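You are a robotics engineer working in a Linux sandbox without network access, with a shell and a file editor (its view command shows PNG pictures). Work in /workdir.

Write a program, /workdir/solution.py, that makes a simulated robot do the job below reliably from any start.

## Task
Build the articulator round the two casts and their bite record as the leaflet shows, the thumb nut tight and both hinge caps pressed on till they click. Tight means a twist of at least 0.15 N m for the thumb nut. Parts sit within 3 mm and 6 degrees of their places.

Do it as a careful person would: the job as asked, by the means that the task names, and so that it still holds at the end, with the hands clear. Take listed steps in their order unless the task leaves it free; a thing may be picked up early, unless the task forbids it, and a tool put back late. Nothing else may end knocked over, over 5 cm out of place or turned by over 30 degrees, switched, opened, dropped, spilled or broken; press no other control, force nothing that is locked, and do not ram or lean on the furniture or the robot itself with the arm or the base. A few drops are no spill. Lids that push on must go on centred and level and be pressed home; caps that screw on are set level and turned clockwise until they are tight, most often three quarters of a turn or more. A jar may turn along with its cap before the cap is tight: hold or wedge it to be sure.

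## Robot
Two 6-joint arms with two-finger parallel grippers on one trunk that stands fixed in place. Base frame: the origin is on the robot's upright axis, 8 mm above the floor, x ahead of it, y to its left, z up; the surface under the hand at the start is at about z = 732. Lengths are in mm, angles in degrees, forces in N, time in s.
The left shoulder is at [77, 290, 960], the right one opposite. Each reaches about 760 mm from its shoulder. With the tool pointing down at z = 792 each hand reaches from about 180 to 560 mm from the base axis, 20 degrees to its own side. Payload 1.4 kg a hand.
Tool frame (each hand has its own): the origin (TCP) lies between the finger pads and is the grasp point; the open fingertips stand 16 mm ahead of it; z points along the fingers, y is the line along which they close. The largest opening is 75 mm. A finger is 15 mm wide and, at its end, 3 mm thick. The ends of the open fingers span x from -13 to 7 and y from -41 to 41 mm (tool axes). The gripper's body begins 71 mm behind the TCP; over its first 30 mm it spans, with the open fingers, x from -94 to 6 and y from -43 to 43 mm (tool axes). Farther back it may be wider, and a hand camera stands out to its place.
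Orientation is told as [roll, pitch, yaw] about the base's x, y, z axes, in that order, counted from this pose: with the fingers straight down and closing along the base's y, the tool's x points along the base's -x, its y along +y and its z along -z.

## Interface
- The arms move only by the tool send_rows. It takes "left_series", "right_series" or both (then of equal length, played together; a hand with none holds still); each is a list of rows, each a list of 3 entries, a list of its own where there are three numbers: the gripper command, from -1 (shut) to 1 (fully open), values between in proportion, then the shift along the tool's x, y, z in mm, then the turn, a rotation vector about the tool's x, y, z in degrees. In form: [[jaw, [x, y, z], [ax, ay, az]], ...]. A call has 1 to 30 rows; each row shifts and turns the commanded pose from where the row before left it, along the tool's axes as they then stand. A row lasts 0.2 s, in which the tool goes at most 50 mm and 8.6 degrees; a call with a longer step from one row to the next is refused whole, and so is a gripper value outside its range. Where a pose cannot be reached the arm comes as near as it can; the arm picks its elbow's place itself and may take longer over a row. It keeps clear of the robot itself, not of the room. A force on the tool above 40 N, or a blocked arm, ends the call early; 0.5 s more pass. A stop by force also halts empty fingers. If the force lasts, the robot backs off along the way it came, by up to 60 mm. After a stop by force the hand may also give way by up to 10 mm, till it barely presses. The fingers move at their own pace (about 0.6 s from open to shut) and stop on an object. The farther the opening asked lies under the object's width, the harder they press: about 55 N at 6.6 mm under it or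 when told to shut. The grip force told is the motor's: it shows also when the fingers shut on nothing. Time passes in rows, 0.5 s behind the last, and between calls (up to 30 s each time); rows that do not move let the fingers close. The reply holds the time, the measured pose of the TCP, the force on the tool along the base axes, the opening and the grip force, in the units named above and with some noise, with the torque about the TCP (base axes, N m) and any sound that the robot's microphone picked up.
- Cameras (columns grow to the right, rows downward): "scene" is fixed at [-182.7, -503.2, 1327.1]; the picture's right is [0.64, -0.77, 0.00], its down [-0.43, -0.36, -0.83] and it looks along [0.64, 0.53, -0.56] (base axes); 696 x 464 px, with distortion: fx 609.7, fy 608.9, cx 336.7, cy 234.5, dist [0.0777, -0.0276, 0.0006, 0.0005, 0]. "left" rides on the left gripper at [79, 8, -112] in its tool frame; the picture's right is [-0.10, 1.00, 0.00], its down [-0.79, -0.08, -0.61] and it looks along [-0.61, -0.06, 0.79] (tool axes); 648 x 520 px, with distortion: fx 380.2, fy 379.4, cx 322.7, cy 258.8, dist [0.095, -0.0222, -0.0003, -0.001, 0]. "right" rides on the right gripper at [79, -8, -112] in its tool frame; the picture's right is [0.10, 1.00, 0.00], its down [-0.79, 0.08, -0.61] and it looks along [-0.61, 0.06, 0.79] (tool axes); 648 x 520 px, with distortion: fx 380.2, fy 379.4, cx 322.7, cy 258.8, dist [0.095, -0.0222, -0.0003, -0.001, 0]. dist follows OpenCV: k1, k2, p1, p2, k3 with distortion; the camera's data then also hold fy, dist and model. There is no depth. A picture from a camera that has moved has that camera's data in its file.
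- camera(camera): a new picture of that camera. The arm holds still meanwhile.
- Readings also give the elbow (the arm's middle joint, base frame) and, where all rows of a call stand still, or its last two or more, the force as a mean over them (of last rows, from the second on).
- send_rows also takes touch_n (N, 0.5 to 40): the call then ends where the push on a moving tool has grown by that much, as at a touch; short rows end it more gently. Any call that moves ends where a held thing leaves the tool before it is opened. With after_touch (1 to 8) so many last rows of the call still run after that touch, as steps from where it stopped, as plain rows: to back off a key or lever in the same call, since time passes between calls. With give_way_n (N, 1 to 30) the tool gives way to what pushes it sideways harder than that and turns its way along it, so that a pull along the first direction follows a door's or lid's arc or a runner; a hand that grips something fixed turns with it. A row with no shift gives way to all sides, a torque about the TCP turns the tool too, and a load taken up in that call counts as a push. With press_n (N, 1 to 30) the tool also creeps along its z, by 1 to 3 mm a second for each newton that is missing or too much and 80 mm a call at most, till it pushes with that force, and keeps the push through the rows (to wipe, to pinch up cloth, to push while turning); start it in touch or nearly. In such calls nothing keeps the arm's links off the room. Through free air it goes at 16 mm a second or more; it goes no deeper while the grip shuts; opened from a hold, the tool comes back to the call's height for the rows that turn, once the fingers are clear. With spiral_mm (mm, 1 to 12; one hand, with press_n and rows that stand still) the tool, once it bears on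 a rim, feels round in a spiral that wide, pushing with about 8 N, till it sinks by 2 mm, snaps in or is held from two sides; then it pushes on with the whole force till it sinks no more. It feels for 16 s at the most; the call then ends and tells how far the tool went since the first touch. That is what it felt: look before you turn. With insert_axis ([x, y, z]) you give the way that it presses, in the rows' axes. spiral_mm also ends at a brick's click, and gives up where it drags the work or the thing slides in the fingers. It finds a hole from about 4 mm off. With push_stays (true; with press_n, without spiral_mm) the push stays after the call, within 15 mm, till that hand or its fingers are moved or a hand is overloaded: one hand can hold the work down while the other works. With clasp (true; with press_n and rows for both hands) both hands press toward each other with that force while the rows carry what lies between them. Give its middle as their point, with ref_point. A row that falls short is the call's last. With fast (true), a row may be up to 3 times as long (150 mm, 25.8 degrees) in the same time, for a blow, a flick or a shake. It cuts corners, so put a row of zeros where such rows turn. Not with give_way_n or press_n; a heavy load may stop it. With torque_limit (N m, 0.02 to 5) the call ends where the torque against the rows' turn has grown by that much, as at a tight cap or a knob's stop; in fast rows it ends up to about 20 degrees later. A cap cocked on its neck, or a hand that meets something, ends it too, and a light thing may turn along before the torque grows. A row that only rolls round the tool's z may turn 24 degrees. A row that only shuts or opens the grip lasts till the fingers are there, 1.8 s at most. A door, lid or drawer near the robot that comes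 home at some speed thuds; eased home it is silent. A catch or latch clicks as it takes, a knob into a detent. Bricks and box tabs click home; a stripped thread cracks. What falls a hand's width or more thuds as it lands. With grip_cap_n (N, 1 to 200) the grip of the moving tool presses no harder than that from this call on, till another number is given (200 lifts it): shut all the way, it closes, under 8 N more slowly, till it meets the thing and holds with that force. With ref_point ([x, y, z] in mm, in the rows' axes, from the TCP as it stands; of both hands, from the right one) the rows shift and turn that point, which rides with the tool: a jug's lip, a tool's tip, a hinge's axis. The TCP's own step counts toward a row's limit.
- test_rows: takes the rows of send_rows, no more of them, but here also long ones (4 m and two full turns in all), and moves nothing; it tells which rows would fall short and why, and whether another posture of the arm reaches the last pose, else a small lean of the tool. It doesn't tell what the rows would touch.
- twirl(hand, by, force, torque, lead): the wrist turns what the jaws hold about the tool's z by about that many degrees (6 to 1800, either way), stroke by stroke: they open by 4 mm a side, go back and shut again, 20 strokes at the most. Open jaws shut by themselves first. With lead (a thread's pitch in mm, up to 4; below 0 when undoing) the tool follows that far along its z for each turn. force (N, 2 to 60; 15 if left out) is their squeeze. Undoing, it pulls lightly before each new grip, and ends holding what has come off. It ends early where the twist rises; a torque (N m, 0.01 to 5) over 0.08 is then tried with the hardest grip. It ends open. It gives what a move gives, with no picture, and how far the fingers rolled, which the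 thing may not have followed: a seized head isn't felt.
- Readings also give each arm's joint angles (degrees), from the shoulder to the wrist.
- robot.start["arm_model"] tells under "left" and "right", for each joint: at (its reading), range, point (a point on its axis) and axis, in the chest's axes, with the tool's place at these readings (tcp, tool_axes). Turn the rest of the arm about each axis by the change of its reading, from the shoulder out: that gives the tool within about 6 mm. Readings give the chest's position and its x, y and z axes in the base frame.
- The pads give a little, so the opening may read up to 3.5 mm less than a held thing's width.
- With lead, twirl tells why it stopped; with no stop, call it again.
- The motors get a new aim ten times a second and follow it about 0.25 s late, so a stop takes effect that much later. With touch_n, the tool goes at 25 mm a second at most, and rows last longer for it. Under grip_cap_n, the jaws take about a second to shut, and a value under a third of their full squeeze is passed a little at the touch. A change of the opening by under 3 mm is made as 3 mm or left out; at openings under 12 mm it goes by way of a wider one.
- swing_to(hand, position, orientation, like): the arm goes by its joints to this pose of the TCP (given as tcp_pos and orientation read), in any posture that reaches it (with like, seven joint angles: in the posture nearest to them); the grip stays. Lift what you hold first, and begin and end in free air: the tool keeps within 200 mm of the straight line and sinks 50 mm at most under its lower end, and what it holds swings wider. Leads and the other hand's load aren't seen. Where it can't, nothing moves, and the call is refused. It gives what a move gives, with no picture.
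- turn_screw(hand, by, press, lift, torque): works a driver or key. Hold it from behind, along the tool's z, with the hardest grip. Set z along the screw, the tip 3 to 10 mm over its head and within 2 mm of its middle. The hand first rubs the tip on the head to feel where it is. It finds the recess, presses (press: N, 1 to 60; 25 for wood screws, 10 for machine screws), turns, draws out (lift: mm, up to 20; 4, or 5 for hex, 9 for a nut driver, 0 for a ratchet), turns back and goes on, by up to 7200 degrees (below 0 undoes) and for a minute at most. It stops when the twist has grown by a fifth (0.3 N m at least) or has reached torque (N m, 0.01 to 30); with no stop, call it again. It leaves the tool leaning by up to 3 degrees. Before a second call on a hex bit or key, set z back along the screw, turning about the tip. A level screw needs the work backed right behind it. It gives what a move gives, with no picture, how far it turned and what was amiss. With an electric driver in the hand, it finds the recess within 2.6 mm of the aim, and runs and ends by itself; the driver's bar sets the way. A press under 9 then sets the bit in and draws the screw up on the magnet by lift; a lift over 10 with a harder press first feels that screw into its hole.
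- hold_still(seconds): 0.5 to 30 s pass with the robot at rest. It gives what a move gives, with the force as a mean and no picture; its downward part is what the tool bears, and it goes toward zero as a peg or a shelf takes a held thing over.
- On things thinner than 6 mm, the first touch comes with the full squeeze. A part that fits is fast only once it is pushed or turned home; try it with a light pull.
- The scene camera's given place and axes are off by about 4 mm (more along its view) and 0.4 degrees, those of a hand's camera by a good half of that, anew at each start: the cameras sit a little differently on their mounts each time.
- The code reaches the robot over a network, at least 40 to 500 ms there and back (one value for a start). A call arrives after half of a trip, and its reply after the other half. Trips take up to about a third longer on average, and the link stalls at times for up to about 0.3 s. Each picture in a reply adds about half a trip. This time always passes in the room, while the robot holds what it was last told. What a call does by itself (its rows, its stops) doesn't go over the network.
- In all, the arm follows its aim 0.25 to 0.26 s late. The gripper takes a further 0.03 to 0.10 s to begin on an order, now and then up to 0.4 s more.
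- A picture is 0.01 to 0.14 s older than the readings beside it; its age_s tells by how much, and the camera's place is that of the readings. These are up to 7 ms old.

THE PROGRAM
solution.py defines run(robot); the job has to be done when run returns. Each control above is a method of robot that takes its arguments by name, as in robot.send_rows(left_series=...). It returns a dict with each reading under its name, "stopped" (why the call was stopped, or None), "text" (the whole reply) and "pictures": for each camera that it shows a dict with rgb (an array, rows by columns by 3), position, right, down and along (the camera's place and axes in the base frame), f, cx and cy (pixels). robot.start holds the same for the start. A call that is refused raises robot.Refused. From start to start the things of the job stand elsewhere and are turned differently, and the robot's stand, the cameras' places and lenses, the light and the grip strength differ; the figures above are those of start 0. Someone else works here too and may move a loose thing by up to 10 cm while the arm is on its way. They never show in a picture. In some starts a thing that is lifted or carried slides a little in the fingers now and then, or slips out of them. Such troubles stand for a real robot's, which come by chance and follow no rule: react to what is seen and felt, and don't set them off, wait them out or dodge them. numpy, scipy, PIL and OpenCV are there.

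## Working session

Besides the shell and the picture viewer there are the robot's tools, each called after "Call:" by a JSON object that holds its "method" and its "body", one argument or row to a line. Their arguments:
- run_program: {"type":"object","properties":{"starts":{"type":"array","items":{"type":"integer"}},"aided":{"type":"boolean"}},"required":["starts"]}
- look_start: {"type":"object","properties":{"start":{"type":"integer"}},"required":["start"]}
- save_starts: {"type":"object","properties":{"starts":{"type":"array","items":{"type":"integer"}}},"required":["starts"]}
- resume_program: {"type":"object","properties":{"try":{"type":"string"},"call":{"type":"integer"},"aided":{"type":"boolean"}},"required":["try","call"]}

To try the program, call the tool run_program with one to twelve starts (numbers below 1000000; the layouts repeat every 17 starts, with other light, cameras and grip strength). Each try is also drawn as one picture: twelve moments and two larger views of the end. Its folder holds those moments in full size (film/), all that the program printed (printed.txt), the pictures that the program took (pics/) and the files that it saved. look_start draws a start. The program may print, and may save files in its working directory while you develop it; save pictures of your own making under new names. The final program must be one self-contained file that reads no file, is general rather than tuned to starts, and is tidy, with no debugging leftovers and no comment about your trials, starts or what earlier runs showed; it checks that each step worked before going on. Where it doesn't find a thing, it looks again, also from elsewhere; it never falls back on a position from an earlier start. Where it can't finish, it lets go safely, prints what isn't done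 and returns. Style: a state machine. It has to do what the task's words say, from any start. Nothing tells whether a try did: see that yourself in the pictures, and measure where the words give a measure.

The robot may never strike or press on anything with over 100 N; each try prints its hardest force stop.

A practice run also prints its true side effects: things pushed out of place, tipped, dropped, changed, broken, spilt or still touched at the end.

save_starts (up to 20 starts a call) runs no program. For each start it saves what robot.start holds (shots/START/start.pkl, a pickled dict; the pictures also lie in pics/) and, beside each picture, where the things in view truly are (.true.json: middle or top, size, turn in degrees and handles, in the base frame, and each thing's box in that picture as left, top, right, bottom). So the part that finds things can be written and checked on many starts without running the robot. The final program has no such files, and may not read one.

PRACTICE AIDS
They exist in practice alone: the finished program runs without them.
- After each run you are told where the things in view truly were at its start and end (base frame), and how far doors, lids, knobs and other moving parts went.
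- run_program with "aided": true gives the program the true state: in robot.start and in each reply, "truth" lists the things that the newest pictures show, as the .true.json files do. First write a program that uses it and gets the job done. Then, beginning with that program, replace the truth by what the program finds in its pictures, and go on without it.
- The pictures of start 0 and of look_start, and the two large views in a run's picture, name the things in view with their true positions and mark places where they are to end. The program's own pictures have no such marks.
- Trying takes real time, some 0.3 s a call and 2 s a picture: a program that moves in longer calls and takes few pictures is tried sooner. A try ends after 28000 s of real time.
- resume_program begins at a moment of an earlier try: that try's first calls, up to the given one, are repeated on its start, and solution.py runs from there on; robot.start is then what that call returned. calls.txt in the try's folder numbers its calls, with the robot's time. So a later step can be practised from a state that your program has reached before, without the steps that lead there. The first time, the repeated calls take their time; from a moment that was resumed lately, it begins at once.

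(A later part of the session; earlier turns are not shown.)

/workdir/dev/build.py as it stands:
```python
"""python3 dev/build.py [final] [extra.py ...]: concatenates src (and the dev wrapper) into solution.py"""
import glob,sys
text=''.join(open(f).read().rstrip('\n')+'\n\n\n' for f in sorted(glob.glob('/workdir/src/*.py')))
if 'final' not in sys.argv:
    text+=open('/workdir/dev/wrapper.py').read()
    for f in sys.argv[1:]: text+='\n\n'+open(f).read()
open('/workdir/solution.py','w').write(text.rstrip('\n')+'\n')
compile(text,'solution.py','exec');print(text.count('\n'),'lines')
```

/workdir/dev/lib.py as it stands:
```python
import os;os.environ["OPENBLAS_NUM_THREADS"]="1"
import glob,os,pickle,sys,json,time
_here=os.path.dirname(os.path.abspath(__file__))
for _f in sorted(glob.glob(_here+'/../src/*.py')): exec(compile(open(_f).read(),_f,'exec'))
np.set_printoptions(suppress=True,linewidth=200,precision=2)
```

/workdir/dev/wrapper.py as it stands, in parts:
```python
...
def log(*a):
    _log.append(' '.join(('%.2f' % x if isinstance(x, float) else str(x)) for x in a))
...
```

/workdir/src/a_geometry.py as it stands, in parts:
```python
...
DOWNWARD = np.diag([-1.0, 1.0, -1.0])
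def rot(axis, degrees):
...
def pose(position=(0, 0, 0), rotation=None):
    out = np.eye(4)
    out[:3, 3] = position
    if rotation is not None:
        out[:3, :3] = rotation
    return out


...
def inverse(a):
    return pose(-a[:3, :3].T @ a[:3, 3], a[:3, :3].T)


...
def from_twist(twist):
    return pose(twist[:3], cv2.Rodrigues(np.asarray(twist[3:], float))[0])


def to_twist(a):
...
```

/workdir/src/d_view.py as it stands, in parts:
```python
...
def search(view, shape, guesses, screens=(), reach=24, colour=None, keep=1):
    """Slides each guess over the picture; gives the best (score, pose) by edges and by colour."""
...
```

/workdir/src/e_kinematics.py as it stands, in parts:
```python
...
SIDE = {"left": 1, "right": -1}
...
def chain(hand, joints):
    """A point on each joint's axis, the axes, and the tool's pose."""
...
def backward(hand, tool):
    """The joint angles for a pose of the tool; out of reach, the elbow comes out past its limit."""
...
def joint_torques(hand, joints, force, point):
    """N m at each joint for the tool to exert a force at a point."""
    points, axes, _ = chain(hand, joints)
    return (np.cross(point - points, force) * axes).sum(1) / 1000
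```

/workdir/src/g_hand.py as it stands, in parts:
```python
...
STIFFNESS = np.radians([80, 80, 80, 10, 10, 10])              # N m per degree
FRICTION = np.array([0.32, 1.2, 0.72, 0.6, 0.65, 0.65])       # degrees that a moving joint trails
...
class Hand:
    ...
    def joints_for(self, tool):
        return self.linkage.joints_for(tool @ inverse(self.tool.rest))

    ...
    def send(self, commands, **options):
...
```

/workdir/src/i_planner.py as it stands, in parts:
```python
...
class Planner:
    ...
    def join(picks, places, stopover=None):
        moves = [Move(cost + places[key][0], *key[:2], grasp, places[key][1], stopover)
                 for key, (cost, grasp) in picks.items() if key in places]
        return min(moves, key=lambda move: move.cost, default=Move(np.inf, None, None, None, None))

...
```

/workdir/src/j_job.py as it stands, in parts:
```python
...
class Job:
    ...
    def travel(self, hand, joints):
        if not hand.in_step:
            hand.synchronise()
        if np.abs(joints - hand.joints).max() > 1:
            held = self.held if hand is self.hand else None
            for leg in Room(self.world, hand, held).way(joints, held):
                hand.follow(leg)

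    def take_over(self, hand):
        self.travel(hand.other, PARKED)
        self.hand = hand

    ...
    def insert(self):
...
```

View /workdir/runs/012_start1/film.png

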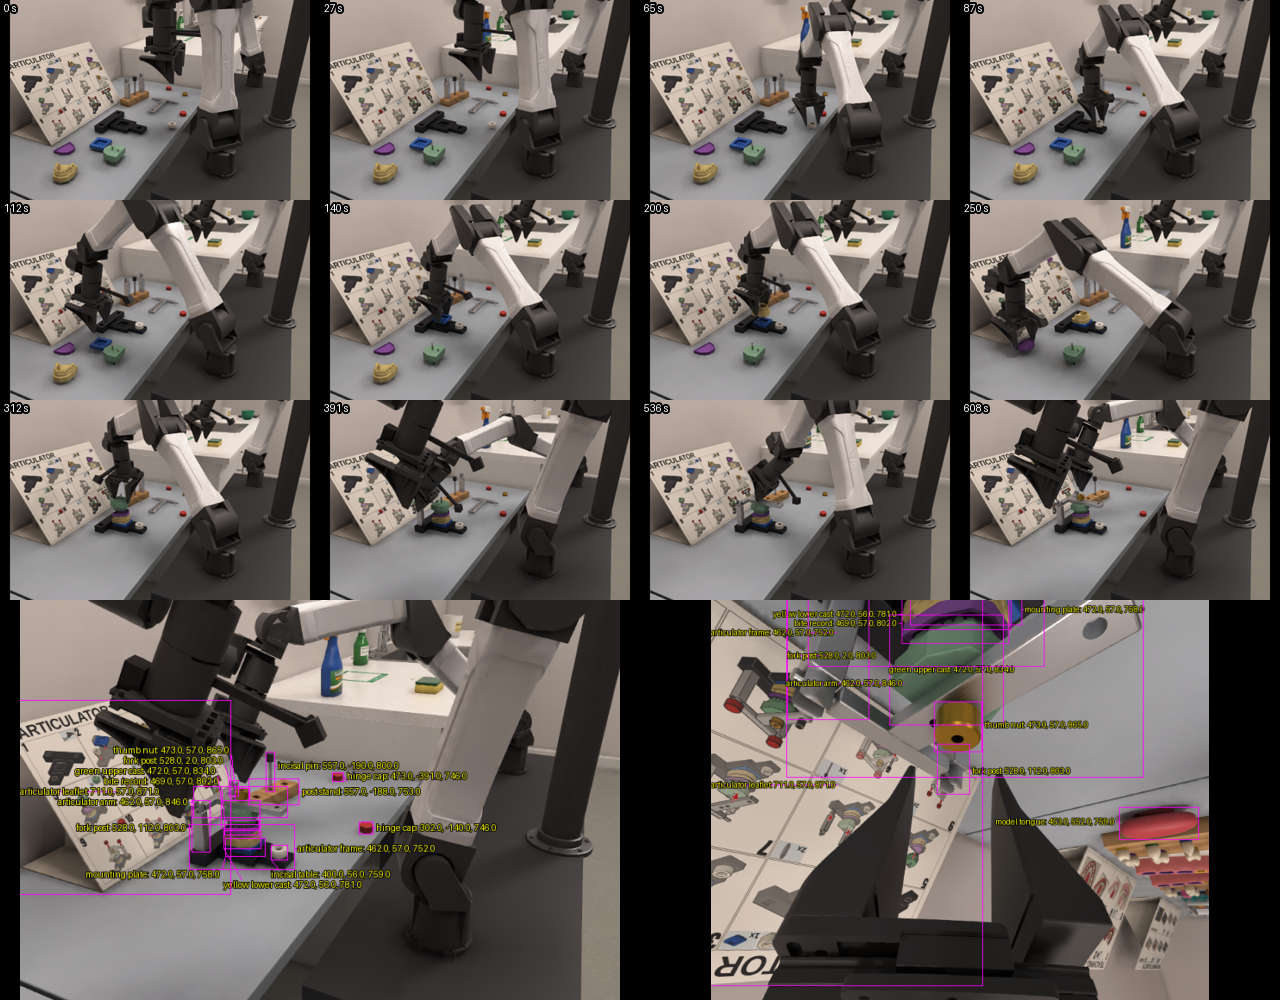

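```bash
cd /workdir && grep "VERIFY\|seat error\|SETBACK\|tilt\|^   #\|jaws.*(0," runs/012_start1/log.txt | cut -c1-200; awk '/^INSERT incisal/,/^VERIFY incisal/' runs/012_start1/log.txt | grep -v surprise | cut -c1-200
```

```text
    left Grip(width=30, low=10, x=0.0, yaw=0.0, cost=0.0) tilt -0 cost 0.0 
    jaws #49 (0, 25.0) 28.60 20.5 F [-0.5  0.2  0. ]
VERIFY incisal table #79 t=107 cpu=8
    seat error [ 1.07 -0.7  -0.64 -0.3  -0.12 -0.03]
    left Grip(width=54, low=10.5, x=0.0, yaw=0.0, cost=0.0) tilt 12 cost 0.3 
    jaws #93 (0, 25.0) 53.50 21.0 F [-1.7  1.4  0.2]
VERIFY mounting plate #128 t=161 cpu=10
    seat error [ 0.73 -0.43  0.66 -0.07 -0.03 -0.05]
    left Grip(width=58, low=11, x=7, yaw=0.0, cost=0.0) tilt 12 cost 1.1 
    left Grip(width=58, low=11, x=7, yaw=0.0, cost=0.0) tilt 12 cost 1.5 
    jaws #149 (0, 35) 57.50 31.7 F [ 0.5  0.4 -0.5]
VERIFY lower cast #185 t=230 cpu=12
    seat error [ 1.1  -0.84  0.38 -0.07 -0.27 -0.02]
    left Grip(width=59, low=2.2, x=8, yaw=0.0, cost=1) tilt 12 cost 1.3 
    jaws #199 (0, 15) 59.10 14.5 F [-2.2 -0.3  0.1]
VERIFY bite record #221 t=274 cpu=14
    seat error [ 0.75 -0.91  0.47  0.07 -0.37  0.16]
    left Grip(width=57, low=20, x=0.0, yaw=270, cost=1) tilt 12 cost 3.2 
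    jaws #235 (0, 35) 56.40 32.2 F [-1.1  0.5  0.8]
VERIFY upper cast #265 t=337 cpu=16
    seat error [ 1.48 -1.2  -0.56 -0.28  0.15  0.05]
    right Grip(width=18, low=72, x=0.0, yaw=0.0, cost=0.0) tilt 46 cost 6.5 
    jaws #281 (0, 40) 17.60 35.9 F [0.1 0.3 0.5]
VERIFY left post #313 t=401 cpu=18
    seat error [ 0.78  0.28  0.29  0.02 -0.23  0.59]
    right Grip(width=18, low=72, x=0.0, yaw=0.0, cost=0.0) tilt 36 cost 1.7 
    jaws #329 (0, 40) 17.60 32.1 F [ 1.6  0.8 -0.2]
VERIFY right post #364 t=463 cpu=19
    seat error [ 0.38  0.03  1.16 -0.04 -0.11  0.34]
    left Grip(width=26, low=2.5, x=19, yaw=0.0, cost=0.0) tilt 46 cost 3.3 
    jaws #383 (0, 50) 25.70 54.3 F [-1.4  3.3  0.2]
VERIFY arm #424 t=543 cpu=22
    seat error [ 1.44 -1.38  0.45  0.01  0.2   0.15]
    right Grip(width=24, low=3, x=0.0, yaw=0.0, cost=0.0) tilt 24 cost 1.4 
    jaws #443 (0, 25) 23.80 26.9 F [ 0.3 -0.4 -0.8]
VERIFY thumb nut #476 t=608 cpu=24
  SETBACK Setback('it sits 7.2 mm and 1.3 degrees off')
INSERT incisal table #54 t=82 cpu=7
    creep #55 [ 0.1 -2.4 -0.  -0.1 -0.5 -0. ] -> [-0.6  1.9  0.5  0.2  0.  -0.1] dq [ 0.41  0.03 -0.11 -0.62  0.2   0.51] F [-1.1  1.   0. ]
    creep #56 [-0.6  1.9  0.5  0.2  0.  -0.1] -> [ 0.9 -0.5 -0.3 -0.4 -0.3  0.2] dq [ 0.02  0.03 -0.13  0.79  0.3  -0.38] F [-2.4  1.3 -0.8]
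  look #57 p18 l 0.4s ffra 78/71, itab 97/81, aarm 76/77
      to target [-0.46  0.4  24.64  0.3   0.27 -0.11]
    follow #58 l 2 [403.  48. 783.] q [35. 54. 70. 56. 91.  1.] err [-0.18  0.32 -0.65  0.13 -0.22  0.21] load [ 0.18 -0.36 -0.14 -0.39 -0.17  0.19]
    creep #59 [-1.4  1.8 -0.2  0.1  0.1 -0.1] -> [-2.1  2.1  1.1  0.3  0.3 -0.1] dq [ 0.1  -0.03  0.28 -0.56  0.2  -0.1 ] F [ 1.9 -1.5 -0.7]
    creep #60 [-2.1  2.1  1.1  0.3  0.3 -0.1] -> [-1.4  0.4  1.3 -0.2  0.3 -0.1] dq [0.1  0.03 0.08 0.29 0.3  0.  ] F [-0.6  1.1 -0.1]
    creep #61 [-1.4  0.4  1.3 -0.2  0.3 -0.1] -> [ 1.6 -1.2  0.9 -0.5 -0.3 -0. ] dq [ 0.05 -0.13  0.11  0.62 -0.21  0.05] F [ 0.5 -0.7 -1.6]
    creep #62 [ 1.6 -1.2  0.9 -0.5 -0.3 -0. ] -> [-0.3  0.1  1.2 -0.2  0.1 -0. ] dq [-0.03 -0.04  0.04 -0.6   0.01 -0.03] F [ 2.2 -1.1 -1.2]
    creep #63 [-0.3  0.1  1.2 -0.2  0.1 -0. ] -> [-0.8  0.5  0.8 -0.1  0.2 -0. ] dq [-0.01 -0.13  0.11 -0.18  0.   -0.01] F [ 2.2 -1.7 -0.5]
  look #64 p19 l 0.3s ffra 78/68, itab 97/81, aarm 78/71
      to target [ 1.5  -0.3  10.34  0.02 -0.34  0.01]
    creep #65 [-1.5  0.3  0.7 -0.   0.3 -0. ] -> [ 0.1  0.4 -0.3  0.  -0.1 -0. ] dq [ 0.03  0.16 -0.31  0.64 -0.31  0.03] F [ 0.9  0.7 -0.7]
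    creep #66 [ 0.1  0.4 -0.3  0.  -0.1 -0. ] -> [ 0.5  0.   0.  -0.1 -0.2 -0. ] dq [-0.01  0.    0.11 -0.02  0.2  -0.01] F [-1.   0.3 -0.3]
    creep #67 [ 0.5  0.   0.  -0.1 -0.2 -0. ] -> [ 0.1 -0.1  0.1 -0.1 -0.1 -0. ] dq [ 0.   0.   0.  -0.1  0.1  0. ] F [-1.4  0.6  0.1]
    creep #68 [ 0.1 -0.1 -2.5 -0.1 -0.1 -0. ] -> [-2.4  1.8 -1.4  0.3  0.5  0. ] dq [ 0.    0.07 -0.02 -0.76 -0.09  0.  ] F [0.3 0.2 0.3] push 0.0 h 9.81
    creep #69 [-2.4  1.8 -2.5  0.3  0.5  0. ] -> [-1.5  1.2 -2.6  0.1  0.2  0. ] dq [ 0.02  0.04 -0.07  0.33 -0.    0.02] F [-1.4 -0.4  0.2] push 0.0 h 9.87
    creep #70 [-1.5  1.2 -2.5  0.1  0.2  0. ] -> [-0.1  0.3  1.  -0.1 -0.1  0. ] dq [-0.01  0.42  0.15 -0.18 -0.1  -0.01] F [-0.3  0.8  1.2] push 2.0 h 6.41
    creep #71 [-0.1  0.3 -2.5 -0.1 -0.1  0. ] -> [-0.3  0.5 -2.3 -0.1 -0.1  0. ] dq [-0.02  0.07 -0.14  0.07  0.1  -0.02] F [ 0.3 -0.1 -0.1] push 1.0 h 6.22
    creep #72 [-0.3  0.5 -2.5 -0.1 -0.1  0. ] -> [-0.6  0.6 -2.3 -0.1 -0.1  0. ] dq [ 0.04  0.03 -0.03 -0.1   0.1   0.04] F [-0.9  0.4  0.2] push 3.0 h 6.07
    creep #73 [-0.6  0.6 -2.5 -0.1 -0.1  0. ] -> [-1.   1.1  3.1  0.3  0.4  0. ] dq [ 0.02 -0.03  1.31 -1.88 -0.09  0.02] F [0.5 0.6 1. ] push 5.0 h 0.43
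    creep #74 [-1.   1.1 -2.5  0.3  0.4  0. ] -> [-1.   1.1 -1.3  0.3  0.4  0. ] dq [-0.03  0.11  0.13 -0.24  0.1  -0.03] F [ 1.6 -1.3  7. ] push 4.0 h -0.76
    creep #75 [-1.   1.1 -2.5  0.3  0.4  0. ] -> [-0.9  1.  -2.3  0.3  0.4  0. ] dq [ 0.02  0.03 -0.05  0.03 -0.    0.02] F [-0.1  1.4  6.1] push 3.0 h -0.92
    creep #76 [-0.9  1.  -2.5  0.3  0.4  0. ] -> [-0.9  1.  -2.3  0.2  0.4  0. ] dq [-0.    0.09 -0.11  0.12 -0.   -0.  ] F [-0.9  2.   5.8] push 5.0 h -1.15
RELEASE incisal table #77 t=103 cpu=8
    jaws #78 (46.0,) 45.60 0.1 F [-0.1  0.1 -0.1]
    follow #79 l 6 [402.  49. 800.] q [35. 53. 69. 59. 91.  1.] err [-0.02  0.39 -0.52  0.41 -0.   -0.02] load [ 0.18 -0.73  0.46 -0.33 -0.1   0.19]
VERIFY incisal table #79 t=107 cpu=8
```

```bash
cd /workdir && python3 - <<'EOF'
import re
for run in ('012_start1','012_start0'):
    cur=None
    for l in open(f'runs/{run}/log.txt'):
        if l.startswith('INSERT'): print('\n'+l[7:22],end=': ')
        m=re.search(r'push ([\d.]+) h (\S+)',l)
        if m: print('%s(%d)'%(m[2][:-1],float(m[1])),end=' ')
EOF
tail -32 runs/012_start0/log.txt | cut -c1-200 | head -16
```

```text
incisal table #: 9.8(0) 9.8(0) 6.4(2) 6.2(1) 6.0(3) 0.4(5) -0.7(4) -0.9(3) -1.1(5) 
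mounting plate : 10.4(0) 10.1(2) 5.9(4) 3.8(3) 3.0(2) 2.6(1) 0.3(3) -0.0(2) -0.2(4) -0.3(6) 
lower cast #154: 11.6(0) 9.8(2) 5.8(1) 5.4(0) 2.2(2) 2.0(1) 0.1(3) -0.0(2) -0.3(4) -0.4(6) 
bite record #20: 6.7(0) 0.5(2) 0.4(1) 0.0(3) -0.0(5) 
upper cast #241: 3.6(0) 2.4(0) 2.3(0) -0.2(2) -0.7(1) -0.9(3) -1.2(5) 
left post #286 : 23.4(0) 22.6(0) 22.4(0) 18.1(2) 17.9(1) 13.4(3) 13.2(2) 8.5(4) -0.5(3) -0.1(2) -1.0(4) -1.3(3) -2.1(5) -1.9(4) -1.7(6) 
right post #334: 19.6(0) 17.9(0) 18.2(0) 14.0(2) 9.0(1) 9.5(0) 7.1(2) 3.6(1) 1.6(0) 1.2(0) 0.0(2) -0.0(1) -0.1(3) -0.5(5) 
arm #388 t=507 : 27.6(0) 20.1(2) 16.4(1) 16.9(0) 10.8(2) 7.2(1) 6.9(0) 2.9(2) 2.3(1) 2.6(0) 2.3(2) 1.8(4) 1.4(6) 5.1(0) 2.4(2) 1.3(1) 1.3(0) 1.0(2) 0.6(4) 0.2(6) 
thumb nut #448 : 13.1(0) 9.5(0) 7.4(0) 7.1(0) 6.6(2) 5.1(4) 5.0(3) 5.4(5) 
incisal table #: 10.2(0) 8.1(0) 7.1(0) 6.9(0) 3.4(2) 0.0(1) 0.0(0) 0.0(2) -0.0(4) -0.4(6) 
mounting plate : 11.7(0) 10.9(0) 9.4(0) 8.8(0) 7.8(0) 7.6(0) 5.8(2) 3.9(1) 3.8(0) 0.5(2) 0.5(1) 0.2(3) 0.0(5) 
lower cast #137: 11.1(0) 8.5(2) 5.1(1) 5.6(0) 4.8(2) 4.2(1) 4.2(0) 4.2(2) -0.4(4) -0.2(3) -0.5(5)     creep #183 [-2.   0.  -1.3  0.3  0.4 -0. ] -> [-0.8 -0.3 -0.2  0.2  0.1 -0.1] dq [0.04 0.13 0.04 0.15 0.32 0.04] F [-2.5 -0.7 -0.1]
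    creep #184 [-0.8 -0.3 -0.2  0.2  0.1 -0.1] -> [ 1.5 -0.  -0.5  0.3 -0.5 -0.1] dq [-0.03  0.05 -0.17  0.69 -0.12 -0.05] F [-1.4 -1.   0.8]
    creep #185 [ 1.5 -0.  -0.5  0.3 -0.5 -0.1] -> [-1.7 -0.1 -0.5  0.3  0.2 -0.1] dq [-0.   -0.1  -0.   -0.78 -0.19  0.01] F [-1.1 -0.3 -0.9]
    creep #186 [-1.7 -0.1 -0.5  0.3  0.2 -0.1] -> [-0.5 -0.6 -1.1  0.1 -0.1 -0.1] dq [ 0.01  0.04 -0.17  0.55  0.35  0.02] F [-1.6 -0.3  0.6]
    jaws #187 (0, 15) 47.80 9.2 F [-3.6 -0.1  0.3]
LIFT bite record #187 t=245 cpu=12
    follow #188 l 5 [517. 322. 771.] q [-8. 57. 68. 58. 90. 72.] err [ 0.03  0.8  -0.42 -0.13 -0.13  0.02] load [-0.17 -0.32 -0.4  -0.01 -0.06  0.16]
  look #189 p35 l 0.1s brec 94/88
      surprise bite record [-0.07 -0.65  0.27 -0.02  0.35 -0.15]
      to target [ 99.33 229.71 -38.01   0.74   0.07 166.04]
CARRY bite record #189 t=246 cpu=12
    follow #190 l 6 [519. 323. 853.] q [-8. 51. 60. 72. 90. 72.] err [ 0.04 -0.2   0.29 -0.86  0.06  0.06] load [-0.17 -0.18 -0.6   0.55 -0.06  0.16]
   #191 send_rows {'stopped': 'stopped in row 24 (left hand): the held thing left the tool; the commanded pose is now the measured one', 'stopped in row 24 (left hand)': 'the held thing left the tool;
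  SETBACK Setback('stopped: stopped in row 24 (left hand): the held thing left the tool; the commanded pose is now the measured one')
RECOVER bite record #191 t=255 cpu=12
FINISH bite record #191 t=255 cpu=12
```

```bash
cd /workdir && cat > dev/joints.py <<'EOF'
from lib import *
def read(h,r):
    T=pose(r[h+'_tcp_pos'],Rotation.from_euler('xyz',r[h+'_orientation'],degrees=True).as_matrix()@DOWNWARD)
    q=np.delete(r[h+'_joint angles'],2);p,a,F=chain(h,q)
    J=np.vstack([np.radians(np.cross(a,F[:3,3]-p)).T,a.T,np.eye(6)]);e=np.r_[T[:3,3]-F[:3,3],np.degrees(to_twist(T@inverse(F))[3:]),np.zeros(6)]
    d=np.linalg.lstsq(J,e,rcond=None)[0]
    return q+d,T,e-J@d
def series(run):
    C=pickle.load(open(f'/workdir/runs/{run}/calls.pkl','rb'));cmd={};out=[];q={}
    for n,(name,k,r) in enumerate(C):
        if name=='camera': continue
        if name=='swing_to':
            h=k['hand'];cmd[h]=pose(k['position'],Rotation.from_euler('xyz',k['orientation'],degrees=True).as_matrix()@DOWNWARD)
        if name=='send_rows':
            h='left' if 'left_series' in k else 'right'
            if h not in cmd: continue
            cs=[backward(h,cmd[h])]
            for row in k[h+'_series']: cmd[h]=cmd[h]@from_twist(np.r_[row[1],np.radians(row[2])]);cs.append(backward(h,cmd[h]))
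            out.append(dict(n=n+1,h=h,cs=np.array(cs),q0=q[h],q1=read(h,r)[0],res=read(h,r)[2],r=r))
        for h in SIDE: q[h]=read(h,r)[0]
    return out
EOF
cat > /tmp/t.py <<'EOF'
import sys;sys.path.insert(0,'/workdir/dev')
from joints import *
S=series('012_start1')
print(np.std([s['res'] for s in S],0).round(3),np.mean([s['res'] for s in S],0))
for s in S:
    if 53<s['n']<80 or 98<s['n']<127: print(s['n'],len(s['cs'])-1,' | '.join('%5.2f %5.2f %5.2f'%(s['cs'][-1,j]-s['q0'][j],s['q1'][j]-s['q0'][j],s['cs'][-1,j]-s['q1'][j]) for j in range(6)))
EOF
python3 /tmp/t.py
```

```text
[0.01 0.01 0.01 0.02 0.03 0.02 0.03 0.03 0.03 0.03 0.02 0.02] [-0. -0. -0. -0.  0.  0. -0. -0. -0.  0.  0. -0.]
54 4  0.59  0.22  0.37 |  4.89  3.92  0.97 |  4.34  3.55  0.79 | -7.95 -6.80 -1.15 | -0.33 -0.21 -0.12 |  0.61  0.11  0.50
55 2  0.85  0.41  0.44 | -0.18  0.00 -0.18 | -0.08 -0.06 -0.01 | -1.47 -0.66 -0.81 |  0.72  0.19  0.52 |  1.14  0.51  0.64
56 2  0.18  0.00  0.18 | -0.15  0.04 -0.20 | -0.12 -0.15  0.03 |  0.81  0.82 -0.00 |  0.84  0.25  0.59 | -0.76 -0.40 -0.36
58 3 -0.09 -0.20  0.11 |  1.92  1.19  0.73 |  2.15  0.89  1.26 | -3.75 -2.70 -1.06 | -0.85 -0.26 -0.59 |  0.87  0.25  0.62
59 2  0.18  0.10  0.08 | -1.99 -0.12 -1.88 |  1.90  0.44  1.46 | -1.26 -0.70 -0.56 |  0.82  0.21  0.61 |  0.22 -0.05  0.28
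60 2  0.18  0.10  0.07 | -0.28  0.10 -0.39 | -0.03 -0.05  0.02 |  1.14  0.41  0.72 |  0.75  0.30  0.45 |  0.18  0.00  0.17
61 2  0.18  0.05  0.13 | -1.79 -0.09 -1.70 |  0.10  0.03  0.07 |  1.12  0.70  0.43 | -1.12 -0.22 -0.90 |  0.18  0.03  0.15
62 2  0.18 -0.03  0.21 | -1.87 -0.02 -1.85 |  0.18  0.01  0.17 | -1.20 -0.58 -0.62 | -0.18  0.01 -0.19 |  0.20 -0.02  0.22
63 2  0.18 -0.01  0.19 | -2.00 -0.11 -1.89 |  0.20  0.07  0.14 |  0.66 -0.14  0.80 | -0.18  0.01 -0.19 |  0.19 -0.01  0.20
65 2  0.18  0.03  0.15 | -0.54  0.01 -0.55 |  0.24 -0.04  0.28 |  1.17  0.39  0.78 | -1.03 -0.31 -0.72 |  0.18  0.02  0.17
66 2  0.18 -0.01  0.19 | -0.39  0.10 -0.48 | -0.02 -0.05  0.03 |  0.08  0.14 -0.06 |  0.79  0.20  0.58 |  0.20 -0.01  0.20
67 2  0.18  0.00  0.18 | -0.48  0.00 -0.48 |  0.14  0.00  0.14 | -0.80 -0.10 -0.70 |  0.68  0.10  0.58 |  0.19  0.00  0.19
68 2  0.18  0.00  0.18 |  1.04  0.03  1.01 |  0.15  0.06  0.08 | -0.96 -0.83 -0.13 | -0.11 -0.10 -0.01 |  0.19  0.00  0.19
69 2  0.18  0.02  0.16 |  1.15  0.05  1.10 |  0.07 -0.08  0.15 |  1.01  0.34  0.67 | -0.10 -0.01 -0.10 |  0.19  0.01  0.18
70 2  0.18 -0.01  0.19 |  1.69  0.45  1.24 |  0.35  0.11  0.24 |  0.13 -0.13  0.27 | -0.12 -0.10 -0.02 |  0.21 -0.01  0.22
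71 2  0.18 -0.02  0.20 | -0.19  0.05 -0.24 |  0.26 -0.10  0.36 | -0.37  0.03 -0.40 |  0.76  0.11  0.65 |  0.20 -0.01  0.21
72 2  0.18  0.02  0.16 |  0.40  0.02  0.38 |  0.49 -0.01  0.50 | -0.25 -0.12 -0.13 |  0.64  0.05  0.59 |  0.20  0.01  0.19
73 2  0.20  0.03  0.17 |  0.99  0.02  0.97 |  2.09  1.23  0.87 | -2.74 -1.80 -0.93 | -0.12 -0.06 -0.07 |  0.23  0.02  0.22
74 2  0.18 -0.03  0.21 |  2.26  0.08  2.17 |  0.68  0.18  0.50 | -1.21 -0.29 -0.92 |  0.69  0.11  0.58 |  0.23 -0.02  0.24
75 2  0.18  0.02  0.16 |  1.97  0.06  1.90 |  0.50 -0.12  0.61 | -0.88  0.09 -0.97 |  0.59 -0.01  0.60 |  0.21  0.01  0.20
76 2  0.18 -0.00  0.18 |  2.50  0.03  2.47 |  0.82 -0.00  0.82 | -1.50  0.01 -1.52 |  0.58  0.00  0.58 |  0.23 -0.00  0.23
77 1  0.18  0.01  0.17 | -0.43 -0.09 -0.34 |  0.06 -0.04  0.09 | -0.00  0.05 -0.05 | -0.10 -0.10  0.01 |  0.21  0.01  0.20
78 3  0.17 -0.05  0.22 | -0.34  0.01 -0.35 |  0.09 -0.07  0.16 | -0.05  0.04 -0.09 |  0.01  0.21 -0.21 |  0.20 -0.03  0.23
79 7  0.18 -0.02  0.19 | -4.34 -2.29 -2.06 | -2.76 -2.68 -0.08 |  5.42  5.30  0.12 | -0.11 -0.01 -0.10 |  0.19 -0.06  0.24
99 2 -0.74 -0.42 -0.32 |  0.26  0.04  0.22 | -0.92 -0.05 -0.87 | -1.84 -1.39 -0.46 |  1.14  0.54  0.60 |  0.25  0.04  0.21
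100 2 -0.01  0.08 -0.08 |  0.22 -0.00  0.23 | -0.85 -0.15 -0.70 |  1.23  0.58  0.64 | -0.98 -0.38 -0.60 | -0.59 -0.10 -0.49
102 3 -0.07  0.07 -0.14 |  2.83  1.28  1.55 |  0.28  0.51 -0.22 | -2.02 -1.80 -0.22 | -0.66 -0.18 -0.48 |  0.81  0.23  0.58
103 2  0.01  0.08 -0.07 |  0.32 -0.05  0.37 | -0.87  0.12 -0.99 |  1.17 -0.11  1.28 |  1.01  0.38  0.62 |  0.22  0.04  0.18
104 2  0.00  0.00 -0.00 |  0.31  0.06  0.25 | -0.87 -0.06 -0.81 |  1.48  0.60  0.88 | -0.89 -0.22 -0.67 | -0.64 -0.07 -0.56
105 2 -0.00 -0.09  0.09 |  0.39  0.05  0.34 | -1.01 -0.77 -0.24 | -0.65  0.12 -0.77 | -0.76 -0.25 -0.51 | -0.76 -0.42 -0.34
106 2  0.02  0.03 -0.01 |  0.31 -0.04  0.35 |  0.59  0.10  0.49 | -1.28 -0.60 -0.68 |  1.03  0.38  0.65 |  1.26  0.49  0.77
107 2 -0.00 -0.01  0.01 |  0.38 -0.02  0.40 |  1.07  0.21  0.86 |  0.24  0.02  0.23 |  0.04 -0.08  0.12 |  0.22  0.10  0.12
108 2  0.00 -0.02  0.02 |  0.37  0.03  0.33 | -0.73 -0.08 -0.65 |  1.53  0.77  0.76 |  0.05 -0.03  0.08 | -0.67 -0.18 -0.50
110 2  0.01 -0.00  0.01 |  1.86  0.58  1.28 | -0.56  0.03 -0.59 | -0.76 -0.44 -0.32 |  0.06  0.00  0.06 | -0.67  0.01 -0.68
111 2  0.01  0.01 -0.00 | -1.27 -0.08 -1.19 | -0.70 -0.06 -0.63 |  1.02  0.33  0.69 |  0.06  0.01  0.05 | -0.87 -0.54 -0.33
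112 2  0.01  0.01  0.00 | -1.42 -0.02 -1.40 | -0.72 -0.02 -0.70 | -0.54 -0.12 -0.42 |  0.06 -0.01  0.07 |  1.36  0.64  0.71
113 2  0.01  0.04 -0.03 | -1.57 -0.01 -1.56 | -0.65 -0.00 -0.65 |  0.15 -0.01  0.16 |  0.07 -0.01  0.08 | -0.77 -0.33 -0.44
114 2 -0.00  0.03 -0.03 | -1.72 -0.01 -1.71 | -0.61 -0.00 -0.61 |  0.11  0.01  0.11 |  0.03 -0.06  0.09 |  0.18  0.02  0.16
115 2  0.02  0.03 -0.01 | -1.72  0.02 -1.75 | -0.63  0.03 -0.66 |  0.14 -0.07  0.21 |  0.09 -0.01  0.10 |  0.22  0.02  0.20
116 2  0.02 -0.02  0.04 |  0.26  0.04  0.22 |  0.69  0.07  0.62 | -1.30 -0.54 -0.76 |  0.95  0.37  0.58 |  0.24  0.03  0.21
117 2  0.00 -0.01  0.02 |  0.95  0.08  0.88 | -0.40 -0.09 -0.31 |  1.28  0.62  0.66 | -0.90 -0.25 -0.64 |  0.99  0.46  0.53
118 2  0.02 -0.13  0.16 |  1.59  0.49  1.09 |  1.32  0.11  1.21 | -1.40 -0.60 -0.80 | -0.67 -0.14 -0.52 | -0.88 -0.52 -0.36
119 2  0.00 -0.06  0.06 | -0.27  0.03 -0.30 |  1.56  0.44  1.12 | -1.67 -0.68 -0.99 |  0.94  0.20  0.74 |  0.22  0.01  0.21
120 2  0.01 -0.00  0.01 |  0.89  0.05  0.84 |  1.03  0.06  0.97 | -1.25 -0.29 -0.96 |  0.74 -0.02  0.76 |  0.23 -0.01  0.24
121 2 -0.00  0.07 -0.07 |  0.61 -0.00  0.61 |  0.80  0.03  0.77 | -1.03 -0.08 -0.94 |  0.02  0.03 -0.01 |  0.21 -0.02  0.23
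122 2  0.00  0.01 -0.01 |  1.22  0.03  1.19 |  1.19  0.57  0.62 | -1.06 -0.65 -0.41 | -0.00 -0.10  0.09 |  0.21  0.00  0.21
123 2  0.01  0.01 -0.00 |  2.42  0.09  2.33 | -0.32 -0.11 -0.21 | -0.59  0.03 -0.62 |  0.02 -0.02  0.05 |  0.20  0.00  0.20
124 2 -0.00 -0.02  0.02 |  3.15  0.32  2.83 | -0.13 -0.58  0.45 | -0.47  0.57 -1.04 | -0.02  0.01 -0.03 |  0.22  0.00  0.22
125 2 -0.00  0.04 -0.04 |  0.75 -0.12  0.87 |  2.04  0.11  1.92 | -1.53 -0.08 -1.46 | -0.05  0.01 -0.07 |  0.24  0.02  0.22
126 1  0.01  0.06 -0.05 |  0.23  0.09  0.14 | -0.63 -0.38 -0.25 |  0.14  0.24 -0.11 |  0.07  0.01  0.06 |  0.21 -0.02  0.23
```

```bash
cd /workdir && cat > /tmp/t.py <<'EOF'
import sys;sys.path.insert(0,'/workdir/dev')
from joints import *
S=series('012_start1')
for s in S:
    h=s['h'];r=s['r'];p,a,F=chain(h,s['q1']);s['t']=-(joint_torques(h,s['q1'],np.array(r[h+'_ft_force']),F[:3,3])+a@r[h+'_torque'])/STIFFNESS
    if 53<s['n']<73 or 98<s['n']<116: print(s['n'],len(s['cs'])-1,' | '.join('%5.2f %5.2f %5.2f'%(s['q1'][j]-s['q0'][j],s['cs'][-1,j]-s['q1'][j],s['t'][j]) for j in range(6)))
C=pickle.load(open('/workdir/runs/012_start1/calls.pkl','rb'))
for n in (62,63): print(np.round([r[1]+r[2] for r in C[n-1][1]['left_series']],2),C[n-1][2]['text'][:400])
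EOF
python3 /tmp/t.py
```

```text
54 4  0.22  0.37  0.26 |  3.92  0.97  0.26 |  3.55  0.79  0.10 | -6.80 -1.15 -0.49 | -0.21 -0.12 -0.91 |  0.11  0.50  0.09
55 2  0.41  0.44  0.03 |  0.00 -0.18 -0.20 | -0.06 -0.01 -0.36 | -0.66 -0.81 -2.23 |  0.19  0.52  0.04 |  0.51  0.64  0.28
56 2  0.00  0.18 -0.10 |  0.04 -0.20 -0.48 | -0.15  0.03 -0.67 |  0.82 -0.00 -3.01 |  0.25  0.59  0.49 | -0.40 -0.36 -0.09
58 3 -0.20  0.11  0.01 |  1.19  0.73  0.36 |  0.89  1.26  0.21 | -2.70 -1.06 -0.12 | -0.26 -0.59 -0.31 |  0.25  0.62 -0.05
59 2  0.10  0.08 -0.04 | -0.12 -1.88  0.11 |  0.44  1.46  0.48 | -0.70 -0.56  3.56 |  0.21  0.61  0.09 | -0.05  0.28 -0.04
60 2  0.10  0.07  0.14 |  0.10 -0.39 -0.17 | -0.05  0.02 -0.28 |  0.41  0.72 -1.48 |  0.30  0.45 -0.27 |  0.00  0.17  0.37
61 2  0.05  0.13 -0.09 | -0.09 -1.70 -0.32 |  0.03  0.07  0.02 |  0.70  0.43  1.88 | -0.22 -0.90  0.21 |  0.03  0.15 -0.03
62 2 -0.03  0.21  0.11 | -0.02 -1.85 -0.07 |  0.01  0.17  0.38 | -0.58 -0.62  3.41 |  0.01 -0.19 -0.31 | -0.02  0.22  0.09
63 2 -0.01  0.19 -0.05 | -0.11 -1.89  0.21 |  0.07  0.14  0.59 | -0.14  0.80  3.95 |  0.01 -0.19  0.11 | -0.01  0.20  0.08
65 2  0.03  0.15  0.31 |  0.01 -0.55 -0.14 | -0.04  0.28  0.01 |  0.39  0.78  0.83 | -0.31 -0.72 -1.17 |  0.02  0.17  0.38
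66 2 -0.01  0.19 -0.11 |  0.10 -0.48 -0.21 | -0.05  0.03 -0.27 |  0.14 -0.06 -1.24 |  0.20  0.58  0.65 | -0.01  0.20  0.04
67 2  0.00  0.18 -0.08 |  0.00 -0.48 -0.15 |  0.00  0.14 -0.33 | -0.10 -0.70 -1.98 |  0.10  0.58  0.53 |  0.00  0.19 -0.19
68 2  0.00  0.18  0.09 |  0.03  1.01  0.06 |  0.06  0.08  0.03 | -0.83 -0.13 -0.26 | -0.10 -0.01 -0.14 |  0.00  0.19  0.21
69 2  0.02  0.16 -0.34 |  0.05  1.10 -0.03 | -0.08  0.15 -0.16 |  0.34  0.67 -1.05 | -0.01 -0.10  1.04 |  0.01  0.18 -0.29
70 2 -0.01  0.19  0.14 |  0.45  1.24  0.25 |  0.11  0.24 -0.01 | -0.13  0.27 -1.33 | -0.10 -0.02 -0.59 | -0.01  0.22  0.18
71 2 -0.02  0.20  0.02 |  0.05 -0.24 -0.02 | -0.10  0.36  0.03 |  0.03 -0.40  0.24 |  0.11  0.65 -0.08 | -0.01  0.21  0.08
72 2  0.02  0.16 -0.07 |  0.02  0.38 -0.06 | -0.01  0.50 -0.19 | -0.12 -0.13 -1.31 |  0.05  0.59  0.48 |  0.01  0.19  0.02
99 2 -0.42 -0.32 -0.22 |  0.04  0.22 -0.37 | -0.05 -0.87 -0.25 | -1.39 -0.46 -0.49 |  0.54  0.60  0.76 |  0.04  0.21 -0.01
100 2  0.08 -0.08  0.07 | -0.00  0.23 -0.66 | -0.15 -0.70 -0.95 |  0.58  0.64 -4.98 | -0.38 -0.60 -0.21 | -0.10 -0.49  0.25
102 3  0.07 -0.14  0.06 |  1.28  1.55 -0.16 |  0.51 -0.22 -0.21 | -1.80 -0.22 -1.25 | -0.18 -0.48 -0.21 |  0.23  0.58  0.33
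103 2  0.08 -0.07 -0.03 | -0.05  0.37  0.08 |  0.12 -0.99  0.27 | -0.11  1.28  1.95 |  0.38  0.62  0.25 |  0.04  0.18 -0.09
104 2  0.00 -0.00  0.00 |  0.06  0.25 -0.14 | -0.06 -0.81 -0.24 |  0.60  0.88 -1.30 | -0.22 -0.67 -0.20 | -0.07 -0.56  0.01
105 2 -0.09  0.09  0.35 |  0.05  0.34 -0.65 | -0.77 -0.24 -0.94 |  0.12 -0.77 -5.14 | -0.25 -0.51 -1.12 | -0.42 -0.34  0.59
106 2  0.03 -0.01  0.04 | -0.04  0.35  0.13 |  0.10  0.49  0.02 | -0.60 -0.68 -0.39 |  0.38  0.65  0.08 |  0.49  0.77  0.33
107 2 -0.01  0.01 -0.14 | -0.02  0.40 -0.18 |  0.21  0.86 -0.03 |  0.02  0.23  0.57 | -0.08  0.12  0.35 |  0.10  0.12 -0.26
108 2 -0.02  0.02 -0.29 |  0.03  0.33 -0.43 | -0.08 -0.65 -0.69 |  0.77  0.76 -3.85 | -0.03  0.08  0.72 | -0.18 -0.50  0.24
110 2 -0.00  0.01  0.09 |  0.58  1.28 -0.09 |  0.03 -0.59 -0.41 | -0.44 -0.32 -3.13 |  0.00  0.06 -0.04 |  0.01 -0.68  0.23
111 2  0.01 -0.00 -0.09 | -0.08 -1.19 -0.84 | -0.06 -0.63 -0.48 |  0.33  0.69 -0.27 |  0.01  0.05  0.37 | -0.54 -0.33 -0.14
112 2  0.01  0.00 -0.01 | -0.02 -1.40  0.07 | -0.02 -0.70  0.00 | -0.12 -0.42 -0.32 | -0.01  0.07 -0.20 |  0.64  0.71  0.24
113 2  0.04 -0.03  0.32 | -0.01 -1.56 -0.43 | -0.00 -0.65 -0.42 | -0.01  0.16 -1.55 | -0.01  0.08 -0.64 | -0.33 -0.44  0.17
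114 2  0.03 -0.03 -0.01 | -0.01 -1.71 -0.42 | -0.00 -0.61 -0.21 |  0.01  0.11  0.10 | -0.06  0.09 -0.06 |  0.02  0.16 -0.13
115 2  0.03 -0.01 -0.22 |  0.02 -1.75 -0.32 |  0.03 -0.66 -0.04 | -0.07  0.21  1.14 | -0.01  0.10  0.54 |  0.02  0.20 -0.18
[[-4.64  1.6   1.29 -0.71 -1.15 -0.01]
 [-2.06 -0.02 -0.87  0.01 -0.54 -0.01]] clock: 89.2
left_tcp_pos: [403.3, 57.7, 784.2]
left_orientation: [0.9, 1.1, -34.9]
left_ft_force: [2.2, -1.1, -1.2]
left_torque: [0.02, 0.04, 0.0]
left_finger_gap: 28.6
left_grip_force: 21.0
left_joint angles: [35.5, 54.1, 0.0, 70.8, 56.2, 90.9, 0.6]
left_elbow: [250.1, 164.0, 1115.0]
right_tcp_pos: [317.8, -391.7, 1020.4]
right_orientation: [0.0, -26.0, -19.6]
right_ft_force: [1.9, -0.7, 1.0]
rig
[[ 4.57  0.32 -0.72 -0.02  1.08  0.01]
 [ 0.59  0.02 -1.23 -0.    0.09  0.  ]] clock: 90.2
left_tcp_pos: [403.8, 57.5, 784.6]
left_orientation: [0.9, 0.9, -34.9]
left_ft_force: [2.2, -1.7, -0.5]
left_torque: [0.0, 0.0, -0.02]
left_finger_gap: 28.6
left_grip_force: 20.9
left_joint angles: [35.5, 54.0, 0.0, 70.9, 56.1, 90.9, 0.6]
left_elbow: [250.1, 164.0, 1115.0]
right_tcp_pos: [317.8, -391.7, 1020.4]
right_orientation: [0.0, -25.9, -19.6]
right_ft_force: [1.7, 0.7, 0.5]
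righ
```

```bash
cd /workdir && cat > dev/x_fine.py <<'EOF'
def _prep(self):
    rng = np.random.default_rng(1); out = []
    for hand, T in zip(self.world.hands, (pose((400, 90, 890), DOWNWARD), pose((470, -30, 915), rot('z', 30) @ rot('y', -36) @ DOWNWARD))):
        self.take_over(hand)
        q0 = hand.joints_for(T); self.travel(hand, q0)
        for m in range(4):
            for i in range(12):
                q = hand.joints; goal = q0 + rng.uniform(-.5, .5, 6); d = goal - q; w = np.sign(d); F = FRICTION
                if m == 0: c = [q + w * F, goal + w * F]
                if m == 1: c = [q + w * F * .5, q + w * F * .85] + [q + w * F + d * k for k in (.2, .6, 1, 1, 1)] + [goal + w * F / 2]
                if m == 2: c = [goal + w * (-1) ** k * F * a for k, a in enumerate(np.linspace(1.5, .6, 7)) for _ in range(2)] + [goal]
                if m == 3: c = [goal + w * (-1) ** k * F * a for k, a in enumerate(np.linspace(2.2, .8, 12))] + [goal]
                hand.send(c); r = {k: v for k, v in hand.reply.items() if k.startswith(hand.name)}
                if m == 0: hand.send([hand.command] * 2)
                out.append((hand.name, m, q, goal, r, {k: v for k, v in hand.reply.items() if k.startswith(hand.name)}))
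    pickle.dump(out, open('fine.pkl', 'wb'))
Job.prepare = _prep
EOF
python3 dev/build.py dev/x_fine.py
```

```text
1794 lines
```

Call:
{"method": "run_program", "body": {
  "starts": [1,3,10],
  "aided": true
}}

```text
start 1: the program ran to its end; ended at 288 s after 126 calls; force stops 0; side effects: none; picture: runs/013_start1/film.png
truly, at the start (base frame, mm): incisal table middle [300.0, -17.0, 749.0], turned -88.0 degrees; mounting plate middle [465.0, 201.0, 748.0], turned -85.0 degrees; yellow lower cast middle [465.0, 368.0, 758.0], turned -159.0 degrees; bite record middle [553.0, 265.0, 744.0], turned -99.0 degrees; green upper cast middle [390.0, 241.0, 768.0], turned 94.0 degrees; fork post middle [568.0, -138.0, 805.0], turned -101.0 degrees; fork post middle [548.0, -236.0, 805.0], turned -101.0 degrees; articulator arm middle [428.0, -171.0, 744.0], turned 179.0 degrees; incisal pin middle [558.0, -189.0, 800.0], turned -101.0 degrees; hinge cap middle [302.0, -140.0, 746.0], turned -120.0 degrees; hinge cap middle [473.0, -391.0, 746.0], turned 164.0 degrees; thumb nut middle [369.0, -351.0, 745.0], turned 25.0 degrees; articulator frame middle [462.0, 57.0, 752.0], turned -90.0 degrees; post stand middle [558.0, -187.0, 753.0], turned -101.0 degrees; articulator leaflet middle [711.0, 57.0, 871.0], turned -90.0 degrees
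truly, at the end (base frame, mm): incisal table middle [300.0, -17.0, 749.0], turned -88.0 degrees; mounting plate middle [465.0, 201.0, 748.0], turned -85.0 degrees; yellow lower cast middle [465.0, 368.0, 758.0], turned -159.0 degrees; bite record middle [553.0, 265.0, 744.0], turned -99.0 degrees; green upper cast middle [390.0, 241.0, 768.0], turned 94.0 degrees; fork post middle [568.0, -138.0, 805.0], turned -101.0 degrees; fork post middle [548.0, -236.0, 805.0], turned -101.0 degrees; articulator arm middle [428.0, -171.0, 744.0], turned 179.0 degrees; incisal pin middle [558.0, -189.0, 800.0], turned -101.0 degrees; hinge cap middle [302.0, -140.0, 746.0], turned -120.0 degrees; hinge cap middle [473.0, -391.0, 746.0], turned 164.0 degrees; thumb nut middle [369.0, -351.0, 745.0], turned 25.0 degrees; articulator frame middle [462.0, 57.0, 752.0], turned -90.0 degrees; post stand middle [558.0, -187.0, 753.0], turned -101.0 degrees; articulator leaflet middle [711.0, 57.0, 871.0], turned -90.0 degrees; tooth stand middle [453.0, 672.0, 753.0], turned -90.0 degrees
calls 126 pics 0 clock 288 cpu 1

start 3: the program ran to its end; ended at 301 s after 126 calls; force stops 0; side effects: none; picture: runs/013_start3/film.png
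truly, at the start (base frame, mm): incisal table middle [423.0, 180.0, 758.0], turned -90.0 degrees; mounting plate middle [619.0, 318.0, 757.0], turned 123.0 degrees; yellow lower cast middle [513.0, 386.0, 766.0], turned -58.0 degrees; bite record middle [477.0, 270.0, 752.0], turned 47.0 degrees; green upper cast middle [566.0, 172.0, 777.0], turned -118.0 degrees; fork post middle [554.0, -94.0, 814.0], turned -97.0 degrees; fork post middle [541.0, -193.0, 814.0], turned -97.0 degrees; articulator arm middle [450.0, -306.0, 753.0], turned 92.0 degrees; incisal pin middle [548.0, -146.0, 809.0], turned -97.0 degrees; hinge cap middle [436.0, -87.0, 754.0], turned -163.0 degrees; hinge cap middle [383.0, -184.0, 754.0], turned 162.0 degrees; thumb nut middle [370.0, -73.0, 754.0], turned 155.0 degrees; disinfectant spray bottle middle [575.0, -615.0, 1029.0], turned -97.0 degrees; articulator frame middle [529.0, 44.0, 761.0], turned -97.0 degrees
truly, at the end (base frame, mm): incisal table middle [423.0, 180.0, 758.0], turned -90.0 degrees; mounting plate middle [619.0, 318.0, 757.0], turned 123.0 degrees; yellow lower cast middle [513.0, 386.0, 766.0], turned -58.0 degrees; bite record middle [477.0, 270.0, 752.0], turned 47.0 degrees; green upper cast middle [566.0, 172.0, 777.0], turned -118.0 degrees; fork post middle [554.0, -94.0, 814.0], turned -97.0 degrees; fork post middle [541.0, -193.0, 814.0], turned -97.0 degrees; articulator arm middle [450.0, -306.0, 753.0], turned 92.0 degrees; incisal pin middle [548.0, -146.0, 809.0], turned -97.0 degrees; hinge cap middle [436.0, -87.0, 754.0], turned -163.0 degrees; hinge cap middle [383.0, -184.0, 754.0], turned 162.0 degrees; thumb nut middle [370.0, -73.0, 754.0], turned 155.0 degrees; articulator frame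 middle [529.0, 44.0, 761.0], turned -97.0 degrees; post stand middle [547.0, -144.0, 762.0], turned -97.0 degrees; articulator leaflet middle [768.0, 3.0, 879.0], turned -97.0 degrees; model tongue middle [579.0, 537.0, 768.0], turned -97.0 degrees
calls 126 pics 0 clock 301 cpu 1

start 10: the program ran to its end; ended at 293 s after 126 calls; force stops 0; side effects: none; picture: runs/013_start10/film.png
truly, at the start (base frame, mm): incisal table middle [409.0, 375.0, 752.0], turned 55.0 degrees; mounting plate middle [412.0, 283.0, 751.0], turned -72.0 degrees; yellow lower cast middle [335.0, 398.0, 761.0], turned 14.0 degrees; bite record middle [490.0, 406.0, 746.0], turned -119.0 degrees; green upper cast middle [511.0, 295.0, 771.0], turned -60.0 degrees; fork post middle [619.0, -121.0, 808.0], turned -79.0 degrees; fork post middle [639.0, -219.0, 808.0], turned -79.0 degrees; articulator arm middle [495.0, -87.0, 747.0], turned -85.0 degrees; incisal pin middle [630.0, -172.0, 803.0], turned -79.0 degrees; hinge cap middle [328.0, -54.0, 748.0], turned 97.0 degrees; hinge cap middle [356.0, -5.0, 748.0], turned 156.0 degrees; thumb nut middle [293.0, 260.0, 748.0], turned 48.0 degrees; disinfectant spray bottle middle [581.0, -513.0, 1023.0], turned -89.0 degrees; model molar middle [362.0, 722.0, 770.0], turned -89.0 degrees; disinfectant spray bottle trigger middle [581.0, -482.0, 1091.0], turned to -0.0 degrees (shut 0.0, open 20.0); model tongue middle [440.0, 631.0, 762.0], turned -89.0 degrees
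truly, at the end (base frame, mm): incisal table middle [409.0, 375.0, 752.0], turned 55.0 degrees; mounting plate middle [412.0, 283.0, 751.0], turned -72.0 degrees; yellow lower cast middle [335.0, 398.0, 761.0], turned 14.0 degrees; bite record middle [490.0, 406.0, 746.0], turned -119.0 degrees; green upper cast middle [511.0, 295.0, 771.0], turned -60.0 degrees; fork post middle [619.0, -121.0, 808.0], turned -79.0 degrees; fork post middle [639.0, -219.0, 808.0], turned -79.0 degrees; articulator arm middle [495.0, -87.0, 747.0], turned -85.0 degrees; incisal pin middle [630.0, -172.0, 803.0], turned -79.0 degrees; hinge cap middle [328.0, -54.0, 748.0], turned 97.0 degrees; hinge cap middle [356.0, -5.0, 748.0], turned 156.0 degrees; thumb nut middle [293.0, 260.0, 748.0], turned 48.0 degrees; articulator frame middle [453.0, 136.0, 755.0], turned -89.0 degrees; post stand middle [629.0, -170.0, 756.0], turned -79.0 degrees; articulator leaflet middle [704.0, 138.0, 874.0], turned -89.0 degrees; model tongue middle [440.0, 631.0, 762.0], turned -89.0 degrees
truly, parts that move: disinfectant spray bottle trigger turns from 0 (shut) to 20 (open) degrees: -0 at the start, -0 to -0 on the way, -0 at the end
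calls 126 pics 0 clock 293 cpu 1
```

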